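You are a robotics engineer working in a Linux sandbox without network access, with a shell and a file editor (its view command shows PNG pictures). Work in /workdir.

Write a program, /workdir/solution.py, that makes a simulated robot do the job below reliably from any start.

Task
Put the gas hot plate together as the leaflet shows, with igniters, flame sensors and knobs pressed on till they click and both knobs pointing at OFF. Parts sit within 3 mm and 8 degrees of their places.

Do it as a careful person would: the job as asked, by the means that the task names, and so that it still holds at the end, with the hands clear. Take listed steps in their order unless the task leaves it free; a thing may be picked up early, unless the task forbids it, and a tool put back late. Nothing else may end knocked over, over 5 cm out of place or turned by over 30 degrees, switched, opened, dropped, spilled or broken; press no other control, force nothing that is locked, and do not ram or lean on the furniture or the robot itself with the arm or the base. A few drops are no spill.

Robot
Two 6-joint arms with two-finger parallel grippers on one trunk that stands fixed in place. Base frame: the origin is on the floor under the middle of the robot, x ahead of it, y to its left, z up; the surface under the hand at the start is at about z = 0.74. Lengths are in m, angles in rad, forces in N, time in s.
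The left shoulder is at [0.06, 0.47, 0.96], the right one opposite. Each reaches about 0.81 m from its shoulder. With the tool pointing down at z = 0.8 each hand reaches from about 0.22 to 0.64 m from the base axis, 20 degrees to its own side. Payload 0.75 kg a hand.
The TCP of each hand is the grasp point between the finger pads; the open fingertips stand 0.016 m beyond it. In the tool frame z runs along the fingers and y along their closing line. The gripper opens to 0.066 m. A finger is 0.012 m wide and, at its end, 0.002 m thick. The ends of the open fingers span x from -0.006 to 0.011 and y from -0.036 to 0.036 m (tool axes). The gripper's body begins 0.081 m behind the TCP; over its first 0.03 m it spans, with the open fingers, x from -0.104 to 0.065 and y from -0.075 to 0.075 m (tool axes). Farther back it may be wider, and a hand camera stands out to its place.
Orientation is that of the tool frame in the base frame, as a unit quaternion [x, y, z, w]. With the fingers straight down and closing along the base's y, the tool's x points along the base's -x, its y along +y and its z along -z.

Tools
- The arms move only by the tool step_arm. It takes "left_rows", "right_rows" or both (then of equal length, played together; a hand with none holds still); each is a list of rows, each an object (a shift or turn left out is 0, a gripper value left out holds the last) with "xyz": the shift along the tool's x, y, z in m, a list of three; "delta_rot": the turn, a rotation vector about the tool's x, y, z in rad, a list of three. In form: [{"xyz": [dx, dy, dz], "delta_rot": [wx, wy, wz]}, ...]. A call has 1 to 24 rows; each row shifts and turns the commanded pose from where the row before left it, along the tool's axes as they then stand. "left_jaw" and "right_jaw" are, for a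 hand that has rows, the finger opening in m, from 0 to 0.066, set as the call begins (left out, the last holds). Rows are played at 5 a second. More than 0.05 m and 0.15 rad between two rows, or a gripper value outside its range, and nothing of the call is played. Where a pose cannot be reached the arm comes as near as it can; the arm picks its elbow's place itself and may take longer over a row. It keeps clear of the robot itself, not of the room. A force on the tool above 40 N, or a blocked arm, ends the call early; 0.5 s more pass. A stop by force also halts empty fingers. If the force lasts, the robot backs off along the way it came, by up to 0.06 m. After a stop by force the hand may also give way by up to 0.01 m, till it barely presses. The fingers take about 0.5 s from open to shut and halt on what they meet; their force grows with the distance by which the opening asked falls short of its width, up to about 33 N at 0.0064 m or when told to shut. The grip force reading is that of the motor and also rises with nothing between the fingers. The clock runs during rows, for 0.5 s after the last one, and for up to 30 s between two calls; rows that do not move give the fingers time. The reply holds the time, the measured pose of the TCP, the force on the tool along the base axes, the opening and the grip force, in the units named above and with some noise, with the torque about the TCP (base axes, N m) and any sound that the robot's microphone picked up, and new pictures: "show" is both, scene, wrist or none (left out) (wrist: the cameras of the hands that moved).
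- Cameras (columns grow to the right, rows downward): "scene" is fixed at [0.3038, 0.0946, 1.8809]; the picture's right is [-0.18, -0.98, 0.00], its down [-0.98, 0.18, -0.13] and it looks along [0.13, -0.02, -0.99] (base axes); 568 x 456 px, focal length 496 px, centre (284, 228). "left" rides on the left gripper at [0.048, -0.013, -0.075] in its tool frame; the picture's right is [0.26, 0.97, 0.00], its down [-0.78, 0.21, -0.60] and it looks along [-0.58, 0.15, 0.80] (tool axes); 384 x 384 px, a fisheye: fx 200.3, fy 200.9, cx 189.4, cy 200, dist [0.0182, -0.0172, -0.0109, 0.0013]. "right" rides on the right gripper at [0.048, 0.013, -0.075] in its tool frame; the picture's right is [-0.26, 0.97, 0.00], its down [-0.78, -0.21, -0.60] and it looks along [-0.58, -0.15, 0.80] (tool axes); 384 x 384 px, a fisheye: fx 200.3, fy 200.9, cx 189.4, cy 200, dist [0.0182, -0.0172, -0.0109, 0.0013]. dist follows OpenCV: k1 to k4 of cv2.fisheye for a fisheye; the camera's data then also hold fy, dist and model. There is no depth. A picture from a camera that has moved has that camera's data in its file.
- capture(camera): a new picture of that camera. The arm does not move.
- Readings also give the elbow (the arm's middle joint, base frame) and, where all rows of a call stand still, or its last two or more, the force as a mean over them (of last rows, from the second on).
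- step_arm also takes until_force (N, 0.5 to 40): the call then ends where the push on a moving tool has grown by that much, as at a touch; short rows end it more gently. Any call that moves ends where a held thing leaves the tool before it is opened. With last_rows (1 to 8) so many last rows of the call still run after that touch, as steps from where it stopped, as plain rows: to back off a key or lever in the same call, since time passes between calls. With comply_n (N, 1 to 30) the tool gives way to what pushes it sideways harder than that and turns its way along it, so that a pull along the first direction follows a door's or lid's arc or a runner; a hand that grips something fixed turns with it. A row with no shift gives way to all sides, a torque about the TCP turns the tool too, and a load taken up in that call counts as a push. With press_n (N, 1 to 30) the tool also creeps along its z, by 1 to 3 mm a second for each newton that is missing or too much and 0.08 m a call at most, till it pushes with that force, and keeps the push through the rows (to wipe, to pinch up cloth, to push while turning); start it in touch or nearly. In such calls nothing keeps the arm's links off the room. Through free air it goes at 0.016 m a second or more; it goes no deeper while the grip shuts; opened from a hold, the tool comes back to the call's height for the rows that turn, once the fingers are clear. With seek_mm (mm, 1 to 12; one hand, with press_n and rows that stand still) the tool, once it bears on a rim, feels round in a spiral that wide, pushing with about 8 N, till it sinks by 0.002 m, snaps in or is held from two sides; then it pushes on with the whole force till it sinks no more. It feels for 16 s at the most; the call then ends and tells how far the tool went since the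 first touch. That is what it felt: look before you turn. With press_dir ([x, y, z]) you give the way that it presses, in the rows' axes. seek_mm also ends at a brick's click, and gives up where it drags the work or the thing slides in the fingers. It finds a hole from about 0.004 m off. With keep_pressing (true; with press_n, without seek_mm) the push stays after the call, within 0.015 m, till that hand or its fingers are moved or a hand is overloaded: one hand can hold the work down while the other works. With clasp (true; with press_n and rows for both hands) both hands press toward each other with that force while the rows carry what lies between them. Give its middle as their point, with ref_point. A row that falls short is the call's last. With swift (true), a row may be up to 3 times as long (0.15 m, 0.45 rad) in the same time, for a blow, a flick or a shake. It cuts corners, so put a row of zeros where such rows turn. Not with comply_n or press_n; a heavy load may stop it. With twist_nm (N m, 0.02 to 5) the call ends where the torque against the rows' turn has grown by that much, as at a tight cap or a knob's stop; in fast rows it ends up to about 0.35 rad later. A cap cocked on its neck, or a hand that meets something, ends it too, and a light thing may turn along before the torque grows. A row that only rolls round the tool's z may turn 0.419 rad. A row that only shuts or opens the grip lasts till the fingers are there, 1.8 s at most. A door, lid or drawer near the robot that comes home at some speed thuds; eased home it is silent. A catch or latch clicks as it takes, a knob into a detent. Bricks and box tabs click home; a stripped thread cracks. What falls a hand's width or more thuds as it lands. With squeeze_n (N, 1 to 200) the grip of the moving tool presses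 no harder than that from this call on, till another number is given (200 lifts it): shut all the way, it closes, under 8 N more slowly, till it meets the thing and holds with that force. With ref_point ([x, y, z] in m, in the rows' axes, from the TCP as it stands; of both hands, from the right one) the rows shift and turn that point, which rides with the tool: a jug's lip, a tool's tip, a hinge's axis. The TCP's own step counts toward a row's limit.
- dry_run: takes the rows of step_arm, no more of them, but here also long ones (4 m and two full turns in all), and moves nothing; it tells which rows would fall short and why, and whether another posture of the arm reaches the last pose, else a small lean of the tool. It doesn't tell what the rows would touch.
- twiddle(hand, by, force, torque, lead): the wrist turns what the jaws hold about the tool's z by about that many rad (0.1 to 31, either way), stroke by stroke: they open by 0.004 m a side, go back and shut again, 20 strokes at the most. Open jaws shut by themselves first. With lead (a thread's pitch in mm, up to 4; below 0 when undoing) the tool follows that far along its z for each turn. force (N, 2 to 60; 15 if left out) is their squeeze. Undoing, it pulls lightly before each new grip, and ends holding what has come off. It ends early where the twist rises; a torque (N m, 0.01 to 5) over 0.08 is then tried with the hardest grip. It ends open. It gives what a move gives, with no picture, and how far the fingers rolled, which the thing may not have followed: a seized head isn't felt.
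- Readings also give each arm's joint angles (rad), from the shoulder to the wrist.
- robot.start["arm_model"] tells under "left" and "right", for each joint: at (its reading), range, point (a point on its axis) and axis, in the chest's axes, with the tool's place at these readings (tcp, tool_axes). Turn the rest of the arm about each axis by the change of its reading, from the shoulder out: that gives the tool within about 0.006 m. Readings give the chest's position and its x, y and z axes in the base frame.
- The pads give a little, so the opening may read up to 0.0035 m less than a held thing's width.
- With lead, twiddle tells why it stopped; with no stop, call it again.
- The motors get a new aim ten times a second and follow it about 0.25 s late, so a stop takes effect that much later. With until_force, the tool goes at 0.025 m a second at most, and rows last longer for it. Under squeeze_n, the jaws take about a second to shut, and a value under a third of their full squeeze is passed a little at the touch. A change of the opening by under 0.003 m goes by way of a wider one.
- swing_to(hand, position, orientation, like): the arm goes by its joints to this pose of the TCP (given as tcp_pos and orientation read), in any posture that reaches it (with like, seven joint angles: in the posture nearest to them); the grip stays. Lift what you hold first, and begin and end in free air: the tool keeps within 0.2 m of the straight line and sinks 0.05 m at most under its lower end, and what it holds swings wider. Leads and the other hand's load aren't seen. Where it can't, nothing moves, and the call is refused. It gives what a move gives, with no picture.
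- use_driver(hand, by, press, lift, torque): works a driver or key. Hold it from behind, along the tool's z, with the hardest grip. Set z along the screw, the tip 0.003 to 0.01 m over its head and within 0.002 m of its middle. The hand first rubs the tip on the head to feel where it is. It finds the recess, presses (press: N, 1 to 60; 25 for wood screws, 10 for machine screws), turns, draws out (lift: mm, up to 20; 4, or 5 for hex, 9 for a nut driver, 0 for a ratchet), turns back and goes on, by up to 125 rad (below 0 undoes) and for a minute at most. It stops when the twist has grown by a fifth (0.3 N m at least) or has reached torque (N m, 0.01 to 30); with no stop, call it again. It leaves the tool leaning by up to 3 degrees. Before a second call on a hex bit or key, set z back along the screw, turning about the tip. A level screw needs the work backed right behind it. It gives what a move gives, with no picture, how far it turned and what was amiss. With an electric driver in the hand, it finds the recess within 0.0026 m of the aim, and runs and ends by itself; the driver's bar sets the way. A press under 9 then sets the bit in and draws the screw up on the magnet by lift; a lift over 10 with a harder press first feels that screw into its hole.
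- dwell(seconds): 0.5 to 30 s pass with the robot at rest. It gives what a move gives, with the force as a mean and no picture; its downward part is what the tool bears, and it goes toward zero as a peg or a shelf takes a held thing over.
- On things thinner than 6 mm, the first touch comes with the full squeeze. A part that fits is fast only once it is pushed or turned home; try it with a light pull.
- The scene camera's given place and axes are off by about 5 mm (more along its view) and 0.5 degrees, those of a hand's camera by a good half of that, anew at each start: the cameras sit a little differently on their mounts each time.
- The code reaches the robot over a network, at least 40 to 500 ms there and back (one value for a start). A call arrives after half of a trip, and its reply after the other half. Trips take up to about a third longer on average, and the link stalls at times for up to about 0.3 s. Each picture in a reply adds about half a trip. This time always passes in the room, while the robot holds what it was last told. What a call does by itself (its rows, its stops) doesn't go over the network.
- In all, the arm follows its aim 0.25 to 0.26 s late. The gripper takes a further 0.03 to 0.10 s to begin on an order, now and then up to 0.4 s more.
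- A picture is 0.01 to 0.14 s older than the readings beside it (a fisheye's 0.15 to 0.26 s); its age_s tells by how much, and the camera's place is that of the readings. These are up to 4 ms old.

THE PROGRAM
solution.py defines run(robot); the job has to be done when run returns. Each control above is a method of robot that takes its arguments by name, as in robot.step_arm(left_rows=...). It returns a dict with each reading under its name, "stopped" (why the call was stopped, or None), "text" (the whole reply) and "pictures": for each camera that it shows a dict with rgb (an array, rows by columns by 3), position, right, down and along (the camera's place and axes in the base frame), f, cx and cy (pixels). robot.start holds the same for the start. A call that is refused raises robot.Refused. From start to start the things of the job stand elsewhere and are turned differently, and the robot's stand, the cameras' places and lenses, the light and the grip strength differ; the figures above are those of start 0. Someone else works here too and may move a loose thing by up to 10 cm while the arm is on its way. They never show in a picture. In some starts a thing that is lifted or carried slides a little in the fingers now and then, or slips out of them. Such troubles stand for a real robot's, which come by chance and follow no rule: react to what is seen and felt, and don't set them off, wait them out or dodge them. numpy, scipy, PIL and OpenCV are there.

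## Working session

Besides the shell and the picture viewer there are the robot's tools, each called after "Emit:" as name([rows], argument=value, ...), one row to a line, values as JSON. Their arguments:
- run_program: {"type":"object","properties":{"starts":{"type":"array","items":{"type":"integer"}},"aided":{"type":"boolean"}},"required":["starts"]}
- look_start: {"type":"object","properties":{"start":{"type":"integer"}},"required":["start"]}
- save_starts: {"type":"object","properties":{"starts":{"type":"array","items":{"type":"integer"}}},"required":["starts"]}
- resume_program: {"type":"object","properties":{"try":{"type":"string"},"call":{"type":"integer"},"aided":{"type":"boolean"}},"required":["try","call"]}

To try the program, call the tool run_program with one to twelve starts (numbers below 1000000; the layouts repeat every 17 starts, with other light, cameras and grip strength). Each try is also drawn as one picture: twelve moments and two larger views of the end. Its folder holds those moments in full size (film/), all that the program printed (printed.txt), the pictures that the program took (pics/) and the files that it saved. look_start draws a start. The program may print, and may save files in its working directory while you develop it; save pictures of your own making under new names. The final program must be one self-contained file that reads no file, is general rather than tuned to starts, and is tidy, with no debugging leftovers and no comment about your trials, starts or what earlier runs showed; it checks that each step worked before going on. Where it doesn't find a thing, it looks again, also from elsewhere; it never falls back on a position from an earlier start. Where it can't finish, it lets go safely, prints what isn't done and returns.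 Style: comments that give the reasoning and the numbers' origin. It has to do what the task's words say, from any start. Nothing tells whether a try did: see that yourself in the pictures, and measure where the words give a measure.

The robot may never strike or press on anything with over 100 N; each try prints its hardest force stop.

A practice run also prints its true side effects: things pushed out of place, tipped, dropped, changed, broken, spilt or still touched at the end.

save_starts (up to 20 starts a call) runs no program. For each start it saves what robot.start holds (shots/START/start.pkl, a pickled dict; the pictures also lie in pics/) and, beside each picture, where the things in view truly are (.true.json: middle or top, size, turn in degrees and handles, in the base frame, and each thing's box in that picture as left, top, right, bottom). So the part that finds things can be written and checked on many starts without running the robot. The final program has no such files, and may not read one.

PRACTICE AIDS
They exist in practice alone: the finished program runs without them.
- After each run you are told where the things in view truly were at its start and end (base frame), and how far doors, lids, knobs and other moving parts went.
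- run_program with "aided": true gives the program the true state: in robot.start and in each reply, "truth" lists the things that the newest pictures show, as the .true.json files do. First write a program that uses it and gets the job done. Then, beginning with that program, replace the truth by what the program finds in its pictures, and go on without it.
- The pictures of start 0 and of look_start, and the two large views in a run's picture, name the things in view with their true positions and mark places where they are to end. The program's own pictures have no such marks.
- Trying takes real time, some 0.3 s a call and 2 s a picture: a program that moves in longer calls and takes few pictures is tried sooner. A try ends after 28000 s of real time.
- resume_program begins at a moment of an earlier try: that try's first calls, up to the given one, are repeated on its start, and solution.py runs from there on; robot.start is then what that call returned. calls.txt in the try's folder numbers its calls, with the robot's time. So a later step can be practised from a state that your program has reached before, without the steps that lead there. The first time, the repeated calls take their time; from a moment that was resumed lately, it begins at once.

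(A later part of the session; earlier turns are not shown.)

View /workdir/tmp/m.png

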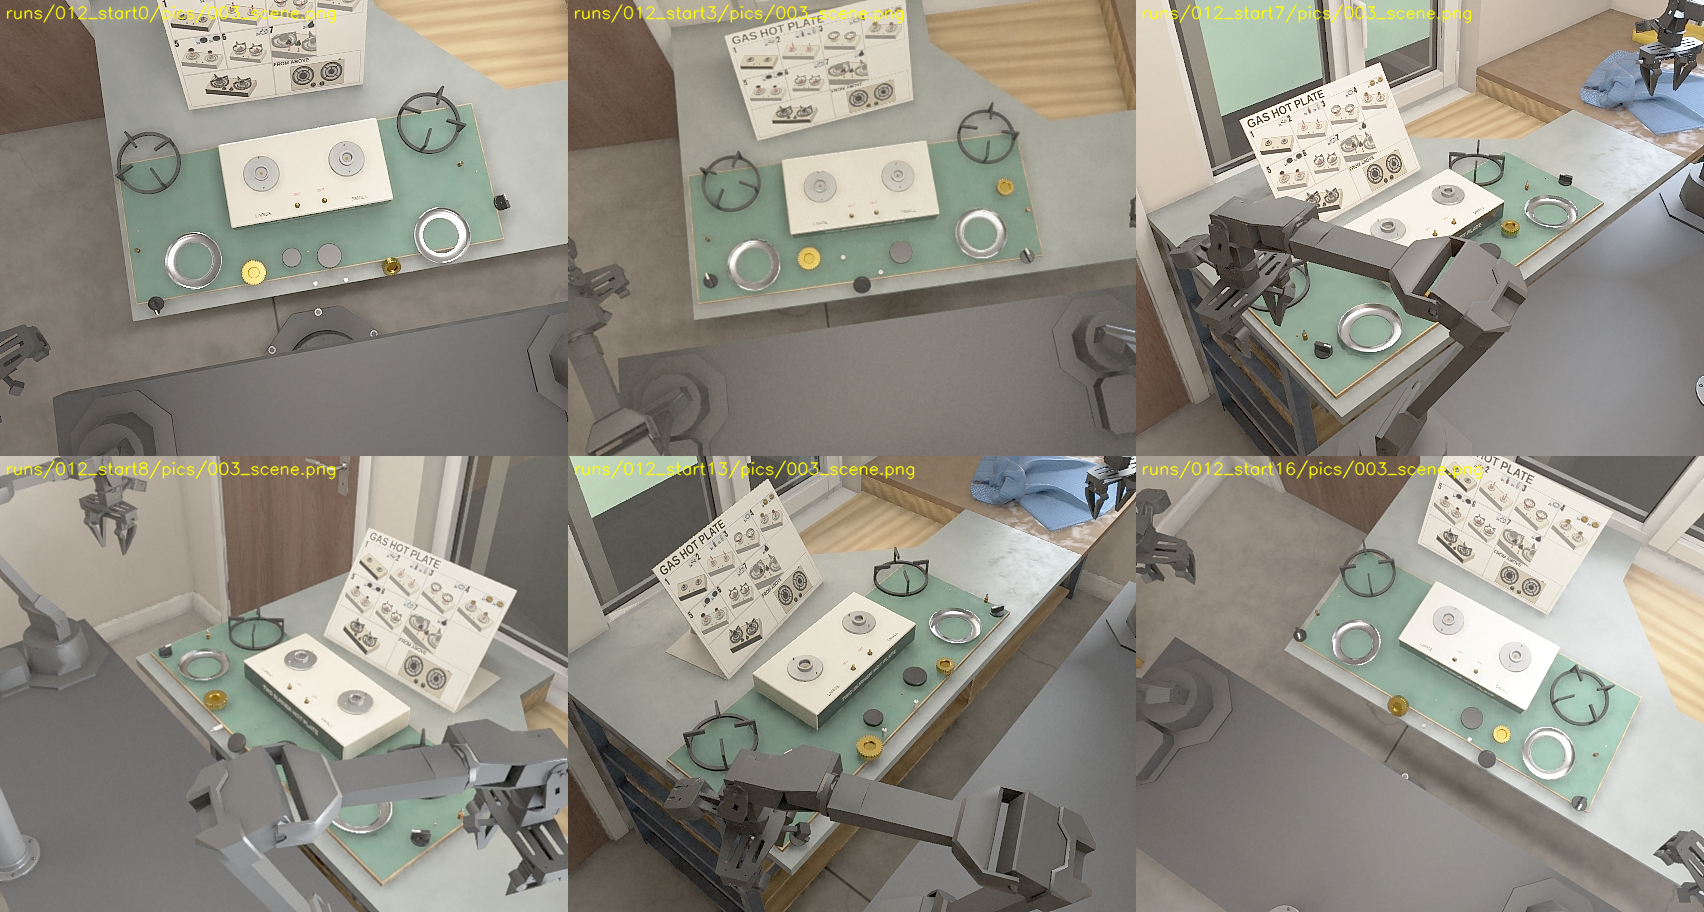

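```bash
cd /workdir && ls -la . src dev runs 2>/dev/null | head -120 && wc -l src/* dev/*
```

```text
.:
total 96
drwxr-xr-x 10 agent agent  4096 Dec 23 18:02 .
drwxr-xr-x 22 root  root   4096 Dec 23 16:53 ..
drwxr-xr-x  2 agent agent  4096 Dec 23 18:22 __pycache__
drwxr-xr-x  2 agent agent  4096 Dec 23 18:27 dev
-rw-r--r--  1 agent agent   606 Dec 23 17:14 ov.py
-rw-r--r--  1 agent agent   235 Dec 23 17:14 ov2.py
drwxr-xr-x  2 agent agent  4096 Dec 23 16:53 pics
drwxr-xr-x 25 agent agent  4096 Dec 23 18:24 runs
drwxr-xr-x 19 agent agent  4096 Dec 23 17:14 shots
-rw-r--r--  1 agent agent 41092 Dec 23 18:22 solution.py
drwxr-xr-x  2 agent agent  4096 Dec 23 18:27 src
drwxr-xr-x  3 agent agent  4096 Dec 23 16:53 start0
drwxr-xr-x  2 agent agent  4096 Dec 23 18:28 tmp
-rw-r--r--  1 agent agent   535 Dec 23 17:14 tr.py

dev:
total 116
drwxr-xr-x  2 agent agent  4096 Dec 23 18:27 .
drwxr-xr-x 10 agent agent  4096 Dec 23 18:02 ..
-rw-r--r--  1 agent agent  2452 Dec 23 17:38 ba.py
-rw-r--r--  1 agent agent  1967 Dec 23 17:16 e1.py
-rw-r--r--  1 agent agent  2381 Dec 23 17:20 e2.py
-rw-r--r--  1 agent agent   506 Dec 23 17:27 e3.py
-rw-r--r--  1 agent agent  1044 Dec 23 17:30 e4.py
-rw-r--r--  1 agent agent  1167 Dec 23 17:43 e5.py
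-rw-r--r--  1 agent agent  1278 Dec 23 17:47 e6.py
-rw-r--r--  1 agent agent  3395 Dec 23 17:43 k2.py
-rw-r--r--  1 agent agent  1545 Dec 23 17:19 kin.py
-rw-r--r--  1 agent agent  1838 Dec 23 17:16 lib0.py
-rw-r--r--  1 agent agent  2934 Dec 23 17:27 lib1.py
-rw-r--r--  1 agent agent  1830 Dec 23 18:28 load.py
-rwxr-xr-x  1 agent agent   110 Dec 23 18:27 mk.sh
-rw-r--r--  1 agent agent   683 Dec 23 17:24 mlog.py
-rw-r--r--  1 agent agent   687 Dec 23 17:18 mont.py
-rw-r--r--  1 agent agent  2238 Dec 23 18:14 par.py
-rw-r--r--  1 agent agent  1014 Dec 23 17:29 plot.py
-rw-r--r--  1 agent agent  1349 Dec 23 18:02 rec.py
-rw-r--r--  1 agent agent  1420 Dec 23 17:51 shapes.py
-rw-r--r--  1 agent agent  2839 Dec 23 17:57 tools.py
-rw-r--r--  1 agent agent 11281 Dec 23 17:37 vis.py
-rw-r--r--  1 agent agent  2572 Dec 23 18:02 x0.py
-rw-r--r--  1 agent agent  1430 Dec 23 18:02 x1.py
-rw-r--r--  1 agent agent  2664 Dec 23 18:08 x2.py
-rw-r--r--  1 agent agent  3307 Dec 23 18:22 x3.py

runs:
total 100
drwxr-xr-x 25 agent agent 4096 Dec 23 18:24 .
drwxr-xr-x 10 agent agent 4096 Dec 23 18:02 ..
drwxr-xr-x  3 agent agent 4096 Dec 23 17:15 002_start9
drwxr-xr-x  4 agent agent 4096 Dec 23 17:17 003_start0
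drwxr-xr-x  4 agent agent 4096 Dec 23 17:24 004_start4
drwxr-xr-x  4 agent agent 4096 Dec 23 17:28 005_start1
drwxr-xr-x  4 agent agent 4096 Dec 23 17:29 005_start2
drwxr-xr-x  4 agent agent 4096 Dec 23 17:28 005_start4
drwxr-xr-x  4 agent agent 4096 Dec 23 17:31 006_start4
drwxr-xr-x  4 agent agent 4096 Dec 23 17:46 007_start4
drwxr-xr-x  4 agent agent 4096 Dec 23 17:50 008_start11
drwxr-xr-x  4 agent agent 4096 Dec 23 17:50 008_start2
drwxr-xr-x  4 agent agent 4096 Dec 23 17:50 008_start5
drwxr-xr-x  4 agent agent 4096 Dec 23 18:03 009_start4
drwxr-xr-x  4 agent agent 4096 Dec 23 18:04 010_start4
drwxr-xr-x  4 agent agent 4096 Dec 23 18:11 011_start4
drwxr-xr-x  4 agent agent 4096 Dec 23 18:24 012_start0
drwxr-xr-x  4 agent agent 4096 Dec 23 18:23 012_start1
drwxr-xr-x  4 agent agent 4096 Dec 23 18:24 012_start10
drwxr-xr-x  4 agent agent 4096 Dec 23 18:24 012_start13
drwxr-xr-x  4 agent agent 4096 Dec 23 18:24 012_start16
drwxr-xr-x  4 agent agent 4096 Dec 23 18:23 012_start3
drwxr-xr-x  4 agent agent 4096 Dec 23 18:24 012_start6
drwxr-xr-x  4 agent agent 4096 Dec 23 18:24 012_start7
drwxr-xr-x  4 agent agent 4096 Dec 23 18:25 012_start8

src:
total 64
drwxr-xr-x  2 agent agent 4096 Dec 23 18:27 .
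drwxr-xr-x 10 agent agent 4096 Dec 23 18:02 ..
-rw-r--r--  1 agent agent 2041 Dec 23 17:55 a_geom.py
-rw-r--r--  1 agent agent 6917 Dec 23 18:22 b_solids.py
-rw-r--r--  1 agent agent 2271 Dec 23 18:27 c1_shapes.py
-rw-r--r--  1 agent agent 4350 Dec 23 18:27 c2_parts.py
-rw-r--r--  1 agent agent 9823 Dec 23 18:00 d_fit.py
-rw-r--r--  1 agent agent 9098 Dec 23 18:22 e_arm.py
-rw-r--r--  1 agent agent 3797 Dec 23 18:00 f_rig.py
-rw-r--r--  1 agent agent 2207 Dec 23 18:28 g_find.py
   95 src/a_geom.py
  141 src/b_solids.py
   43 src/c1_shapes.py
   82 src/c2_parts.py
  186 src/d_fit.py
  181 src/e_arm.py
   84 src/f_rig.py
   48 src/g_find.py
   46 dev/ba.py
   30 dev/e1.py
   40 dev/e2.py
   13 dev/e3.py
   23 dev/e4.py
   20 dev/e5.py
   22 dev/e6.py
   57 dev/k2.py
   35 dev/kin.py
   36 dev/lib0.py
   55 dev/lib1.py
   32 dev/load.py
    2 dev/mk.sh
   17 dev/mlog.py
   11 dev/mont.py
   23 dev/par.py
   18 dev/plot.py
   23 dev/rec.py
   15 dev/shapes.py
   45 dev/tools.py
  186 dev/vis.py
   40 dev/x0.py
   22 dev/x1.py
   44 dev/x2.py
   47 dev/x3.py
 1762 total
```

```bash
cd /workdir && cat src/a_geom.py src/b_solids.py
```

```text
"""Assembles the two-burner gas hot plate as its leaflet shows."""
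import itertools

import cv2
import numpy as np
from scipy.spatial import ConvexHull
from scipy.spatial.transform import Rotation

MM = 1e-3
DEG = np.pi / 180
X, Y, Z = np.eye(3)
EYE = np.eye(4)


# ---------------------------------------------------------------- geometry
# Poses are 4 x 4 matrices in metres. Shapes are written down in millimetres.

def unit(v):
    return v / np.maximum(np.linalg.norm(v, axis=-1, keepdims=True), 1e-12)


def norm(v):
    return float(np.linalg.norm(v))


def rot(v):
    """Rotation matrix of a rotation vector."""
    return cv2.Rodrigues(np.asarray(v, float))[0]


def rvec(R):
    return Rotation.from_matrix(R[:3, :3]).as_rotvec()


def frame(R=EYE[:3, :3], p=(0, 0, 0)):
    T = np.eye(4)
    T[:3, :3], T[:3, 3] = R, p
    return T


def shift(p):
    return frame(p=p)


def turn(v):
    return frame(rot(v))


def inv(T):
    return frame(T[:3, :3].T, -T[:3, :3].T @ T[:3, 3])


def at(T, points):
    return np.asarray(points) @ T[:3, :3].T + T[:3, 3]


def pos(T):
    return T[:3, 3]


def about(x, centre):
    """The motion that turns by x[3:] about a centre and shifts by x[:3]."""
    R = rot(x[3:])
    return frame(R, centre + x[:3] - R @ centre)


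def between(A, B):
    """Shift and turn (base axes) that take pose A to pose B."""
    return np.r_[pos(B) - pos(A), rvec(B[:3, :3] @ A[:3, :3].T)]


def moved(T, x):
    return about(x, pos(T)) @ T


def wrap(a, period=2 * np.pi):
    return (a + period / 2) % period - period / 2


def yaw_of(T):
    return np.arctan2(T[1, 0], T[0, 0])


def lean_of(T):
    return np.arccos(np.clip(T[2, 2], -1, 1))


def spread(mm, degrees):
    """Covariance of a pose with these standard deviations."""
    return np.diag(np.r_[np.broadcast_to(mm, 3) * MM, np.broadcast_to(degrees, 3) * DEG] ** 2)


def pointing(heading, tilt=0.0):
    """Fingers down, leaning their tips forward by tilt; the camera trails behind them."""
    return rot(Z * heading) @ rot(Y * (np.pi - tilt))


# ---------------------------------------------------------------- solids
# A shape is a list of solids. Each solid tells its outline as seen from an eye and
# which points it hides. Its tone says how it differs from what lies behind it.

ANY, DARK, LIGHT, GREEN, BRASS, COPPER, UNSEEN = range(7)
TONES = np.array([[0, 0, 0], [-.33, -.33, -.33], [.33, .33, .33], [-1, 1, 0],
                  [.5, .3, -.8], [1, -1, 0]], np.float32)
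DOT_GAP = 5 * MM    # half a fingertip's width


def evenly(count):
    return np.linspace(0, 2 * np.pi, count, endpoint=False)


def strung(a, b):
    return np.linspace(a, b, 2 + int(norm(b - a) / DOT_GAP))


class Lathe:
    """A turned solid. The profile (r, z) runs from the bottom outward, up and inward.

    Its circles count where they are outline (rims) or always (creases); walls are the
    segments whose sides count.
    """

    def __init__(self, profile, tone, xy=(0, 0), rims=None, walls=None, creases=()):
        self.profile = np.array(profile, float) * MM
        self.centre = np.array([*xy, 0.]) * MM
        self.tone, self.creases = tone, creases
        along = unit(np.diff(self.profile, axis=0))
        self.normals = np.c_[along[:, 1], -along[:, 0]]
        self.rims = range(1, len(profile) - 1) if rims is None else rims
        self.walls = np.flatnonzero(self.normals[:, 0] > 0.1) if walls is None else walls

    def outline(self, eye, gap):
        """Yields points, their tangents, outward normals and tone, some gap apart."""
        eye = eye - self.centre
        for i in sorted({*self.rims, *self.creases}):
            r, z = self.profile[i]
            before, after = self.normals[i - 1], self.normals[i]
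            angles = evenly(int(np.clip(2 * np.pi * r / gap, 12, 160)))
            out = np.c_[np.cos(angles), np.sin(angles), 0 * angles]
            sight = np.c_[out @ eye - r, eye[2] - z + 0 * angles]
            rim = ((sight @ before > 0) != (sight @ after > 0)) & (i in self.rims)
            keep = rim | (i in self.creases)
            out, (nr, nz) = out[keep], unit(before + after)
            yield (self.centre + r * out + z * Z, out @ [[0, 1, 0], [-1, 0, 0], [0, 0, 0]],
                   nr * out + nz * Z, np.where(rim[keep], self.tone, ANY))
        aside = max(np.hypot(eye[0], eye[1]), 1e-9)
        for i in self.walls:
            (r0, z0), (r1, z1) = self.profile[i:i + 2]
            nr, nz = self.normals[i]
            cos = (r0 - nz * (eye[2] - z0) / nr) / aside
            count = max(1, round(np.hypot(r1 - r0, z1 - z0) * aside / norm(eye) / gap))
            ones, t = np.ones((count, 1)), (np.arange(count)[:, None] + 0.5) / count
            for side in (-1, 1):
                angle = np.arctan2(eye[1], eye[0]) + side * np.arccos(np.clip(cos, -1, 1))
                out = np.array([np.cos(angle), np.sin(angle), 0])
                line = (r1 - r0) * out + (z1 - z0) * Z
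                if abs(cos) < 1:
                    yield (self.centre + r0 * out + z0 * Z + t * line, ones * unit(line),
                           ones * (nr * out + nz * Z), np.full(count, self.tone))

    def dots(self):
        """Points on the surface, for keeping clear of it."""
        circles = np.vstack([strung(a, b) for a, b in zip(self.profile, self.profile[1:])])
        return self.centre + np.array([(r * np.cos(angle), r * np.sin(angle), z) for r, z in circles
                                       for angle in evenly(6 + int(2 * np.pi * r / DOT_GAP))])

    def hides(self, points, eye):
        """Cuts each line of sight with the cone of each segment."""
        start, sight = (points - self.centre)[:, None], (eye - points)[:, None]
        (r0, z0), (dr, dz) = self.profile[:-1].T, np.diff(self.profile, axis=0).T
        rise = np.where(np.abs(sight[..., 2]) < 1e-7, 1e-7, sight[..., 2])
        t0, t1 = (z0 - start[..., 2]) / rise, np.where(dz == 0, 1e-6, dz) / rise
        x0, x1 = start[..., :2] + t0[..., None] * sight[..., :2], t1[..., None] * sight[..., :2]
        a = (x1 * x1).sum(-1) - dr * dr + 1e-18
        b = (x0 * x1).sum(-1) - r0 * dr
        root = b * b - a * ((x0 * x0).sum(-1) - r0 * r0)
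        hit = np.zeros(root.shape, bool)
        for side in (-1, 1):
            u = (-b + side * np.sqrt(np.maximum(root, 0))) / a
            t = t0 + u * t1
            hit |= (root >= 0) & (u >= 0) & (u <= 1) & (t > 0) & (t < 1)
        return hit.any(1)


class Hull:
    """A convex solid. Where lines (pairs of corners) are given, only these edges count."""

    def __init__(self, corners, tone, lines=None, always=False):
        self.corners = np.array(corners, float) * MM
        self.centre, self.tone, self.always = self.corners.mean(0), tone, always
        hull = ConvexHull(self.corners)
        self.planes, self.edges, self.pairs = hull.equations, [], []
        for f, (face, beside) in enumerate(zip(hull.simplices, hull.neighbors)):
            for corner, g in zip(face, beside):
                pair = tuple(sorted(face[face != corner]))
                bent = self.planes[f, :3] @ self.planes[g, :3] < 0.99999
                if f < g and bent:
                    self.pairs.append(list(pair))
                    if tone != UNSEEN and (lines is None or pair in lines):
                        self.edges.append((pair, self.planes[[f, g]]))
        self.edges.sort(key=lambda edge: edge[0])

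    def outline(self, eye, gap):
        for pair, planes in self.edges:
            a, b = self.corners[list(pair)]
            facing = planes[:, :3] @ eye + planes[:, 3] > 0
            if self.always or facing[0] != facing[1]:
                count = int(np.clip(norm(b - a) / gap, 1, 100))
                ones, t = np.ones((count, 1)), (np.arange(count)[:, None] + 0.5) / count
                out = planes[:, :3].sum(0) * ([1, 1, 0.01] if self.always else 1)
                yield a + t * (b - a), ones * unit(b - a), ones * unit(out), np.full(count, self.tone)

    def dots(self):
        return np.vstack([strung(*self.corners[pair]) for pair in self.pairs])

    def distance(self, points):
        """How near the nearest point comes, at the least; below zero inside."""
        return (points @ self.planes[:, :3].T + self.planes[:, 3]).max(1).min(initial=1.0)

    def hides(self, points, eye):
        height = points @ self.planes[:, :3].T + self.planes[:, 3]
        climb = (eye - points) @ self.planes[:, :3].T + 1e-15
        t = -height / climb
        return np.where(climb < 0, t, 0).max(1).clip(0) < np.where(climb > 0, t, 1).min(1).clip(None, 1)


def block(low, high, tone, yaw=0.0, **options):
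    corners = np.array(list(itertools.product(*zip(low, high))))
    return Hull(corners @ rot(Z * yaw).T, tone, **options)


def rod(radius, bottom, top, tone, xy=(0, 0), **options):
    return Lathe([(0, bottom), (radius, bottom), (radius, top), (0, top)], tone, xy, **options)


TOP_EDGES = {(1, 3), (1, 5), (3, 7), (5, 7)}   # of a block
```

```bash
cd /workdir && cat src/c1_shapes.py src/c2_parts.py
```

```text
# ---------------------------------------------------------------- shapes
# All sizes were measured in close pictures of the hand cameras, to about 0.3 mm.

TABLE_Z, BOARD_Z, CASE_Z = 0.740, 0.752, 0.812
BOARD_HALF, CASE_HALF = np.array([0.165, 0.425]), np.array([0.095, 0.180])

# The case's frame: the middle of its top, x away from the knobs, y toward the large burner.
BURNERS = np.array([(12, 95), (12, -95)])
PINS = np.array([(33.5, 0), (30.5, 0)])     # ahead of and behind each burner's middle
SPINDLES = np.array([(-71, 30), (-71, -30)])


def case_shape():
    # The top's edge is rounded, so its outline lies a little inside the full size.
    shape = [block((-94.2, -179.2, -3), (94.2, 179.2, -0.6), LIGHT, lines=TOP_EDGES),
             block((-93.7, -178.7, -54), (93.7, 178.7, -3), UNSEEN)]
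    for burner, pin, spindle, bore in zip(BURNERS, PINS, SPINDLES, (12.2, 9.3)):
        neck = [(0, 6), (17, 6), (17, 18), (bore + 2, 18), (bore, 16), (bore, 6), (0, 6)]
        shape += [Lathe([(0, 0), (39.9, 0), (39.9, 4), (38.5, 5.5), (0, 5.5)], DARK, burner),
                  Lathe(neck, ANY, burner, rims=(1,), walls=(1,), creases=(4,)),
                  rod(3.4, 5.5, 6.8, BRASS, burner, walls=(), rims=(2,)),
                  rod(1.25, 5.5, 14, BRASS, burner + pin),
                  rod(5.8, 0, 1.5, DARK, spindle),
                  rod(2.6, 1.5, 11.7, BRASS, spindle)]
    return shape


CASE = case_shape()
MAT = [block((-162, -422, -0.1), (162, 422, 0), GREEN, lines=TOP_EDGES, always=True)]

# One finger in the tool's frame, y from half the opening: its wedge and the knuckle behind.
FINGER = np.array([(8.9, 0, 15.2), (-0.9, 0, 15.2), (8.9, 1.85, 15.2), (-0.9, 1.85, 15.2),
                   (18, 4.5, -30), (18, 21.5, -30), (-17.1, 4.5, -30), (-17.1, 21.5, -30)])
FINGER_EDGES = {(0, 1), (0, 2), (0, 4), (0, 5), (1, 6), (2, 3), (2, 5)}
KNUCKLE = np.array([(x, y, z) for y in (5, 27) for x, z in
                    ((18, -30), (21, -42), (29, -49), (31, -56), (23, -75), (-14, -75), (-28, -60), (-17, -30))])


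def fingers(jaw, solids=(FINGER, KNUCKLE)):
    return [Hull((corners + [0, jaw / MM / 2, 0]) * [1, side, 1], DARK if corners is FINGER else UNSEEN,
                 lines=FINGER_EDGES) for corners in solids for side in (1, -1)]


# ---------------------------------------------------------------- parts
# A part's frame: the middle of its foot, z up, x along a knob's pointer.

PAD = np.array([4, 0, 11]) * MM    # the middle of the patch with which the fingertips touch
TILTS = (-40, -30, -20, -10, 0, 10, 20, 25, 30, 35, 40, 45, 50)


class Hold:
    """A way to pinch a part: the tool's pose in the part's frame and the width between the pads."""

    def __init__(self, point, width, tilt, heading=0, roll=0):
        axes = rot(Z * heading * DEG) @ rot(X * roll * DEG) @ pointing(0.0, tilt * DEG)
        self.pose, self.width = frame(axes, np.array(point) * MM) @ shift(-PAD), width * MM
        self.tilt = tilt * DEG


class Kind:
    """A sort of part. It looks the same after each of its turns about its axis."""

    def __init__(self, name, shape, tone, seats, rise, holds, turns=24, click=0):
        self.name, self.shape, self.tone, self.holds = name, shape, tone, holds
        self.seats = [shift(np.array(seat) * MM) for seat in seats]     # in the case's frame
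        self.rise = rise * MM      # how far above its seat it first meets its guide
        self.click = click         # the push in N that snaps it on
        self.turns = [turn(Z * angle) for angle in evenly(turns)]
        self.dots = np.vstack([solid.dots() for solid in shape])
        self.radius, self.height = np.hypot(*self.dots[:, :2].T).max(), self.dots[:, 2].max()
        self.middle = Z * self.height / 2


def at_height(places, z):
    return [(x, y, z) for x, y in places]


def pin_holds(z):
    # The steep tilts are for one that lies on its side.
    return [Hold((0, 0, z), 9.6, tilt) for tilt in (*TILTS, 55, 70, 90)]


def head(name, burner, radius, stem):
    top = [(0, 10), (radius, 10), (radius, 24), (12.1, 24), (10.6, 22.5), (10.6, 17), (0, 17)]
    shape = [Lathe(top, BRASS, rims=(1, 2), walls=(1,), creases=(3,)), rod(stem, 0, 10, ANY, rims=(1,))]
    return Kind(name, shape, BRASS, [(*burner, 8)], 10, [Hold((0, 0, 19), 2 * radius, tilt) for tilt in TILTS])


def cap(name, burner, radius):
    top = [(0, 6), (radius, 6), (radius, 13.5), (radius - 1.5, 15), (0, 15)]
    shape = [Lathe(top, DARK), rod(10, 0, 6, DARK, rims=(1,))]
    return Kind(name, shape, DARK, [(*burner, 26)], 6, [Hold((0, 0, 12.5), 2 * radius, tilt) for tilt in TILTS])


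IGNITER = Kind('igniter', [rod(4.8, 0, 20.5, ANY), rod(1.2, 20.5, 28, UNSEEN, rims=(), walls=())],
               LIGHT, at_height(BURNERS - PINS, 6.5), 8, pin_holds(14), click=10)
SENSOR = Kind('flame sensor', [rod(4.6, 0, 15.5, COPPER), rod(2.3, 15.5, 27, ANY)],
              COPPER, at_height(BURNERS + PINS, 6.5), 8, pin_holds(12), click=10)

# The ring is pinched by its wall, which flares by 15 degrees.
DISH = [(42, 0), (60.3, 0), (64, 14), (62.5, 14), (59, 1.5), (44, 1.5), (44, 3.7), (42, 3.7), (42, 0), (60.3, 0)]
RING = Kind('drip ring', [Lathe(DISH, ANY, rims=(2, 7, 8), walls=(), creases=(2,))], ANY, at_height(BURNERS, 0), 6,
            [Hold((0, side * 62.2, 10), 1.5, tilt, roll=-side * 15) for side in (1, -1) for tilt in TILTS])

HEADS = head('large head', BURNERS[0], 27, 12), head('small head', BURNERS[1], 21, 9)
CAPS = cap('large cap', BURNERS[0], 28), cap('small cap', BURNERS[1], 22)

# The grate is pinched by the inner end of an arm, the place nearest to its weight.
HOOP = [(68.7, 0), (74, 0), (74, 6.5), (68.7, 6.5), (68.7, 0), (74, 0)]
GRATE = Kind('grate', [Lathe(HOOP, DARK, walls=())]
             + [block(low, high, DARK, yaw) for yaw in evenly(4) + np.pi / 4
                for low, high in (((68.8, -2.4, 6.5), (74, 2.4, 42.4)), ((31, -2.3, 42.4), (74, 2.3, 54)))],
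             DARK, at_height(BURNERS, 0), 14,
             [Hold((27, 27, 49), 4.6, tilt, heading) for heading in (45, 225) for tilt in TILTS], turns=4)

# The knob is pinched by the sides or the ends of its bar. OFF lies along the case's x.
KNOB = Kind('knob', [rod(18, 0, 5.2, DARK), block((-15.6, -4.5, 5.2), (15.6, 4.5, 23), DARK),
                     block((3, -2, 23), (15.4, 2, 23.3), LIGHT, lines=TOP_EDGES, always=True)],
            DARK, at_height(SPINDLES, 2), 10,
            [Hold((0, 0, 14), width, tilt, heading) for tilt in TILTS
             for heading, width in ((0, 9), (180, 9), (90, 31), (270, 31))], turns=1, click=12)

LEAFLET_ORDER = (IGNITER, SENSOR, RING, *HEADS, *CAPS, GRATE, KNOB)
```

```bash
cd /workdir && cat src/d_fit.py src/e_arm.py
```

```text
# ---------------------------------------------------------------- pictures and fitting

class View:
    """A picture with its lens. pose is the camera's; fingers masks the hand that bears it."""

    def __init__(self, picture):
        axes = np.array([picture['right'], picture['down'], picture['along']]).T
        self.read = frame(Rotation.from_matrix(axes).as_matrix(), picture['position'])
        self.pose, self.rgb = self.read, picture['rgb']
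        self.focal = np.array([picture['f'], picture.get('fy', picture['f'])])
        self.centre = np.array([picture['cx'], picture['cy']]) - 0.5
        self.bends = np.r_[1, picture['dist']] if picture.get('model') == 'fisheye' else None
        self.clear = np.zeros(self.rgb.shape[:2], bool)
        self.clear[3:-3, 3:-3] = True
        if self.bends is not None:
            # A fisheye's picture is black beyond about 212 px and smeared just inside that.
            rows, columns = np.indices(self.clear.shape)
            self.clear &= np.hypot(columns - self.centre[0], rows - self.centre[1]) < 208
        self.hand, self.hiding, self._slopes = None, [], {}

    def pixels(self, points):
        """Projects points that are given in the camera's frame."""
        if self.bends is None:
            return points[..., :2] / np.maximum(points[..., 2:], 1e-3) * self.focal + self.centre
        r = np.maximum(np.hypot(points[..., 0], points[..., 1]), 1e-9)
        angle = np.minimum(np.arctan2(r, points[..., 2]), 1.5)
        bent = angle * np.polyval(self.bends[::-1], angle * angle)
        return points[..., :2] * (bent / r)[..., None] * self.focal + self.centre

    def project(self, points):
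        return self.pixels(at(inv(self.pose), points))

    def shows(self, uv):
        index = np.clip(np.rint(uv).astype(int), 0, np.array(self.clear.shape[::-1]) - 1)
        return self.clear[index[..., 1], index[..., 0]]

    def slopes(self, blur):
        """Colour gradients, scaled so that a clean edge reads about as high as its step."""
        if blur not in self._slopes:
            smooth = cv2.GaussianBlur(self.rgb.astype(np.float32), (0, 0), blur)
            smooth *= 1.25 * np.hypot(blur, 0.9)
            self._slopes[blur] = cv2.Sobel(smooth, -1, 1, 0, ksize=1), cv2.Sobel(smooth, -1, 0, 1, ksize=1)
        return self._slopes[blur]


def sample(image, uv):
    uv = uv.astype(np.float32)
    return cv2.remap(image, uv[..., 0], uv[..., 1], cv2.INTER_LINEAR, borderMode=cv2.BORDER_REPLICATE)


def unhidden(points, eye, things):
    """Which points no thing, a (shape, pose), hides from the eye."""
    seen = np.ones(len(points), bool)
    for shape, pose in things:
        back = inv(pose)
        for solid in shape:
            if seen.any():
                seen[seen] = ~solid.hides(at(back, points[seen]), at(back, eye))
    return seen


class Edges:
    """The outline of a shape at a pose, as far as one view shows it, some pixels apart."""

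    def __init__(self, view, shape, pose, others, gap):
        self.view, eye = view, at(inv(pose), pos(view.pose))
        runs = [run for solid in shape
                for run in solid.outline(eye, gap * norm(eye - solid.centre) / view.focal[0])]
        points, tangents, normals, tones = map(np.concatenate, zip(*runs))
        uv = view.project(at(pose, points))
        keep = view.shows(uv)
        # Lifted a little off their solid, so that they don't hide themselves.
        keep[keep] = unhidden(at(pose, (points + 0.15 * MM * normals)[keep]), pos(view.pose),
                              [(shape, pose), *others])
        self.share, self.count = keep.mean(), int(keep.sum())
        self.points, self.tones, self.uv = points[keep], tones[keep], uv[keep]
        self.along = unit(view.project(at(pose, self.points + 1e-5 * tangents[keep])) - self.uv)
        across = self.along[:, ::-1] * [1, -1]
        outward = view.project(at(pose, self.points + 1e-5 * normals[keep])) - self.uv
        self.out = across * np.where((outward * across).sum(1) < 0, -1, 1)[:, None]

    def contrast(self, uv, blur):
        """The step in the expected tone across and along the outline, at rows of pixels."""
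        gx, gy = (sample(slope, uv) for slope in self.view.slopes(blur))
        across, along = (gx * d[:, None, :1] + gy * d[:, None, 1:] for d in (self.out, self.along))
        tone, plain = TONES[self.tones][:, None], (self.tones == ANY)[:, None]
        return (np.where(plain, 0.58 * np.linalg.norm(across, axis=-1), -(across * tone).sum(-1)),
                np.where(plain, 0.58 * np.linalg.norm(along, axis=-1), np.abs((along * tone).sum(-1))))

    def motion(self, pose, pivot):
        """The pixels at a pose, and how they move with a shift and a turn about the pivot."""
        points = at(pose, self.points)
        uv = self.view.project(points)
        slope = np.stack([(self.view.project(points + 1e-5 * axis) - uv) / 1e-5 for axis in (X, Y, Z)], -1)
        return uv, np.concatenate([slope, np.cross((points - pivot)[:, None], slope)], -1)

    def measure(self, span):
        """Finds each point's edge within span pixels, preferring strong and near ones."""
        steps = np.arange(-span - 1, span + 1.01, 0.5)
        uv = self.uv[:, None] + steps[:, None] * self.out[:, None]
        across, along = np.mean([self.contrast(uv + k * self.along[:, None], 0.7) for k in (-.8, .8)], 0)
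        inner = across[:, 1:-1]
        peaks = (inner >= across[:, :-2]) & (inner > across[:, 2:]) & (inner > 1.3 * along[:, 1:-1])
        merit = peaks * np.sqrt(np.maximum(inner, 0)) * np.exp(-(steps[1:-1] / span) ** 2)
        best = merit.argmax(1) + 1
        a, b, c = (across[np.arange(self.count), best + k] for k in (-1, 0, 1))
        offset = steps[best] + 0.25 * np.clip((a - c) / np.minimum(a - 2 * b + c, -1e-6), -1, 1)
        self.found = self.uv + self.out * offset[:, None]
        # Grain makes steps of a few grey levels; one of 10 counts half.
        self.weight = (merit.max(1) > 0) * b * b / (b * b + 100)


class Fit:
    """Fits a shape's pose to views, starting from a guess with a covariance about a pivot."""

    def __init__(self, views, shape, guess, cov, others=(), pivot=None):
        self.views, self.shape, self.others = views, shape, others
        self.guess = self.pose = guess
        self.cov, self.information = cov, np.linalg.inv(cov)
        self.pivot = pos(guess) if pivot is None else pivot
        self.quality = self.support = self.share = 0.0

    def edges(self, gap):
        edges = [Edges(view, self.shape, self.pose, self.others, gap) for view in self.views]
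        return [e for e in edges if e.count]

    def offset(self):
        """Shift of the pivot and turn from the guess to the fitted pose."""
        change = self.pose @ inv(self.guess)
        return np.r_[at(change, self.pivot) - self.pivot, rvec(change)]

    def doubt(self):
        """How many pixels the outline may lie off its guess."""
        root = np.linalg.cholesky(self.cov)
        slopes = [e.motion(self.pose, self.pivot)[1] @ root for e in self.edges(10)]
        return np.sqrt(np.median((np.vstack(slopes) ** 2).sum((1, 2)))) if slopes else 0.0

    def search(self, tries=400):
        """Random search, narrowing on the best tries while the pictures get sharper."""
        random, cov, prior = np.random.default_rng(0), self.cov, np.linalg.inv(self.cov)
        best = np.zeros((1, 6))
        for step in range(12):
            if step % 4 == 0:
                edges, centre = self.edges(5), self.offset()
                motions = [e.motion(self.pose, self.pivot + centre[:3]) for e in edges]
                if not edges:
                    break
            root = np.linalg.cholesky(cov + 1e-4 * self.cov)
            poses = np.vstack([best, best.mean(0) + random.standard_normal((tries, 6)) @ root.T])
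            score = -0.5 * ((poses @ prior) * poses).sum(1)
            for e, (uv, slope) in zip(edges, motions):
                scatter = np.sqrt(np.median(((slope @ root) ** 2).sum((1, 2))))
                blur = min(blur for blur in (1.2, 2, 3, 4.5, 7) if blur == 7 or blur > scatter / 3)
                across, along = e.contrast(uv[:, None] + (slope @ (poses - centre).T).transpose(0, 2, 1), blur)
                step_height = np.maximum(across - 0.7 * along, 0)
                score += (step_height / (step_height + 20)).sum(0)
            best = poses[np.argsort(-score)[:tries // 16]]
            cov = 1.3 * np.cov(best.T)
            self.pose = about(best[0], self.pivot) @ self.guess
        return self

    def settle(self, spans=(4, 3, 2, 1.5)):
        """Robust least squares on the nearest edges. quality is the share of them that fit."""
        prior = np.linalg.inv(self.cov)
        for span in spans:
            edges = self.edges(2.5)
            for e in edges:
                e.measure(span)
            for _ in range(3):
                offset = self.offset()
                pivot, self.information, pull = self.pivot + offset[:3], prior.copy(), -prior @ offset
                self.support = 0.0
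                for e in edges:
                    uv, slope = e.motion(self.pose, pivot)
                    miss = ((e.found - uv) * e.out).sum(1)
                    slope = np.einsum('ij,ijk->ik', e.out, slope)
                    weight = e.weight / (1 + (miss / (0.45 * span)) ** 2) ** 2
                    self.information += slope.T @ (slope * weight[:, None])
                    pull += slope.T @ (weight * miss)
                    self.support += (e.weight * (np.abs(miss) < 1.2)).sum()
                self.pose = about(np.linalg.solve(self.information, pull), pivot) @ self.pose
            self.quality = self.support / max(1, sum(e.count for e in edges))
            self.share = max([e.share for e in edges], default=0.0)
        return self


# ---------------------------------------------------------------- arms

class Chain:
    """An arm's kinematics: waist, shoulder, elbow, forearm roll, wrist pitch, tool roll."""

    REAL = [0, 1, 3, 4, 5, 6]    # the robot lists a seventh joint, which doesn't move

    def __init__(self, start, side):
        model = start['arm_model'][side]
        points = np.array(model['point'])[self.REAL] + start['chest position']
        self.shoulder = points[1]
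        self.upper, self.fore = norm(points[2] - points[1]), norm(points[4] - points[2])
        self.hand = norm(np.add(model['tcp'], start['chest position']) - points[4])
        # The upper arm is cranked: it leans forward by this much at a reading of zero.
        self.crank = np.pi - np.arccos(unit(points[1] - points[2]) @ unit(points[4] - points[2]))
        self.crank = model['at'][3] - self.crank
        self.limits = np.array(model['range'])[self.REAL]
        self.signs = np.array([-1, 1, 1, -1, 1, -1]) if side == 'left' else np.ones(6)

    def pose(self, q):
        waist, upper, fore = rot(Z * q[0]), q[1] + self.crank, q[1] + q[2]
        R = waist @ rot(Y * fore) @ rot(Z * q[3]) @ rot(Y * q[4]) @ rot(Z * q[5])
        wrist = [self.upper * np.sin(upper) + self.fore * np.sin(fore), 0,
                 self.upper * np.cos(upper) + self.fore * np.cos(fore)]
        return frame(R, self.shoulder + waist @ wrist + self.hand * R[:, 2])

    def joints(self, pose, near):
        """The elbow-up joints nearest to near. A pose too far off gives the stretched arm."""
        wrist = pos(pose) - self.hand * pose[:3, 2] - self.shoulder
        cos = (wrist @ wrist - self.upper ** 2 - self.fore ** 2) / (2 * self.upper * self.fore)
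        elbow, waist = np.arccos(np.clip(cos, -1, 1)), np.arctan2(wrist[1], wrist[0])
        upper = (np.arctan2(np.hypot(wrist[0], wrist[1]), wrist[2])
                 - np.arctan2(self.fore * np.sin(elbow), self.upper + self.fore * np.cos(elbow)))
        W = (rot(Z * waist) @ rot(Y * (upper + elbow))).T @ pose[:3, :3]
        roll, pitch = np.arctan2(W[1, 2], W[0, 2]), np.arccos(np.clip(W[2, 2], -1, 1))
        spin = np.arctan2(W[2, 1], -W[2, 0])
        if abs(wrap(roll - near[3])) > np.pi / 2:
            roll, pitch, spin = roll + np.pi, -pitch, spin + np.pi
        return np.array([waist, upper - self.crank, elbow + self.crank,
                         near[3] + wrap(roll - near[3]), pitch, near[5] + wrap(spin - near[5])])

    def loads(self, q):
        """Levers (m) by which the arm's weight bears on each joint."""
        upper, fore = self.upper * np.sin(q[1] + self.crank), self.fore * np.sin(q[1] + q[2])
        hand = self.hand * (np.sin(q[1] + q[2]) * np.cos(q[4]) + np.cos(q[1] + q[2]) * np.sin(q[4]) * np.cos(q[3]))
        return np.array([0, upper + 0.55 * fore + 0.2 * hand, fore + 0.4 * hand, -hand * np.sin(q[3]), hand, 0])


class Arm:
    """Moves one arm along true poses, making up for its errors and its joints' friction."""

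    # At rest a joint reads off its aim by LAG[0] + LAG[1] * lever after turning forward, and
    # by LAG[2] + LAG[3] * lever after turning back (rad; fitted to both arms at many postures).
    LAG = np.array([[-2.5, -3, 0, -2.5, -3.7, -3.5], [0, 21, 0, 100, 45, 0],
                    [1, 11, 11, 2.5, 3.9, 2.5], [0, 94, 0, 60, 35, 0]]) * 1e-3

    def __init__(self, robot, side, errors):
        self.robot, self.side, self.chain = robot, side, Chain(robot.start, side)
        self.errors = errors           # joint zeros, base, camera mount, sag: see Rig
        self.note(robot.start)
        self.aim = self.read           # the pose that the rows have commanded so far
        self.adrift = True             # whether that is known only roughly
        self.nominal_mount = inv(self.read) @ View(robot.start['pictures'][side]).read
        self.way = np.zeros(6)         # from 1, a joint last turned forward, to -1, back
        self.learned = np.zeros((2, 6))

    def note(self, reply):
        self.reply = reply
        self.read = frame(Rotation.from_quat(reply[self.side + '_orientation']).as_matrix(),
                          reply[self.side + '_tcp_pos'])
        coarse = np.array(reply[self.side + '_joint angles'])[Chain.REAL] * self.chain.signs
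        self.q = self.chain.joints(self.read, coarse)
        self.jaw = reply[self.side + '_gripper_width']

    def slack(self, q):
        return self.errors[:6] + np.r_[0, self.errors[18:20], 0, 0, 0] * self.chain.loads(q)

    def pose_at(self, q):
        return about(self.errors[6:12], self.chain.shoulder) @ self.chain.pose(q + self.slack(q))

    def joints_for(self, pose, near):
        q = self.chain.joints(inv(about(self.errors[6:12], self.chain.shoulder)) @ pose, near)
        return q - self.slack(q)

    @property
    def pose(self):
        return self.pose_at(self.q)

    @property
    def mount(self):
        return moved(self.nominal_mount, self.errors[12:18])

    def lag(self, q):
        forward, back = self.LAG[::2] + self.LAG[1::2] * self.chain.loads(q) + self.learned
        return ((1 + self.way) * forward + (1 - self.way) * back) / 2

    def rows_to(self, aim):
        """Rows that take the commanded pose there, within a row's 0.05 m and 0.15 rad."""
        begin, change = self.aim, between(self.aim, aim)
        count = int(max(norm(change[:3]) / 0.048, norm(change[3:]) / 0.145)) + 1
        rows = []
        for k in range(1, count + 1):
            last, self.aim = self.aim, moved(begin, change * k / count)
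            step = inv(last) @ self.aim
            rows.append({'xyz': pos(step).tolist(), 'delta_rot': rvec(step).tolist()})
        return rows

    def play(self, rows, jaw=None, picture=False, **options):
        """Plays rows and tells whether all of them ran."""
        if jaw is not None:
            options[self.side + '_jaw'] = float(np.clip(jaw, 0, 0.066))
        for first in range(0, len(rows), 24):
            show = 'wrist' if picture and first + 24 >= len(rows) else 'none'
            options[self.side + '_rows'] = rows[first:first + 24]
            self.note(self.robot.step_arm(show=show, **options))
            if self.reply['stopped'] or 'out of reach' in self.reply['text']:
                # The rows no longer tell where the command stands; it is near the reading.
                self.aim, self.adrift = self.read, True
                return False
        return True

    def swing(self, q):
        """Goes to these joints in free air. Unlike rows, this sets the command outright."""
        aim = self.chain.pose(q - self.lag(q))
        like = np.insert(q * self.chain.signs, 2, 0).tolist()
        try:
            self.note(self.robot.swing_to(hand=self.side, position=pos(aim).tolist(), like=like,
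                                          orientation=Rotation.from_matrix(aim[:3, :3]).as_quat().tolist()))
        except self.robot.Refused:
            return
        self.adrift = bool(self.reply['stopped'])
        self.aim = self.read if self.adrift else aim

    def follow(self, path, rest=0, **options):
        """Goes through joint positions, one for each row, and rests for some rows."""
        rows, last = [], self.q
        for q in path:
            # A joint's friction turns round within about 4 mrad.
            self.way = np.clip(self.way + (q - last) / 0.002, -1, 1)
            rows += self.rows_to(self.chain.pose(q - self.lag(q)))
            last = q
        done = self.play(rows + [STILL] * rest, **options)
        if done and rest:
            miss = np.clip(self.q - last, -0.015, 0.015)
            self.learned += miss * (0.45 + 0.25 * np.outer([1, -1], self.way))
        return done

    def line(self, poses, step=0.03, begin=None):
        """Joint positions along straight lines through poses."""
        path = [self.q if begin is None else begin]
        for pose in poses:
            here = self.pose_at(path[-1])
            change = between(here, pose)
            count = int(max(norm(change[:3]) / step, norm(change[3:]) / (4 * step))) + 1
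            for k in range(1, count + 1):
                path.append(self.joints_for(moved(here, change * k / count), path[-1]))
        return path[1:]

    def travel(self, goal, level, **options):
        """Up to a level, across by the joints without sinking under it, and down to the goal."""
        def raised(pose):
            return shift(Z * max(0, level - pose[2, 3])) @ pose

        path = self.line([raised(self.pose)], 0.04)
        if self.adrift:
            self.follow(path)
            self.swing(path[-1])
            path = [self.q]
        first, last = path[-1], self.joints_for(raised(goal), np.zeros(6))
        count = int(np.abs((last - first) * [1, 1, 1, 0.7, 0.7, 0.7]).max() / 0.08) + 1
        for q in np.linspace(first, last, count + 1)[1:-1]:
            path.append(self.joints_for(raised(self.pose_at(q)), q))
        return self.follow(path + [last] + self.line([goal], 0.02, last), **options)

    def heading_to(self, point):
        return np.arctan2(*(point - self.chain.shoulder)[1::-1])


STILL = {'xyz': [0, 0, 0]}
```

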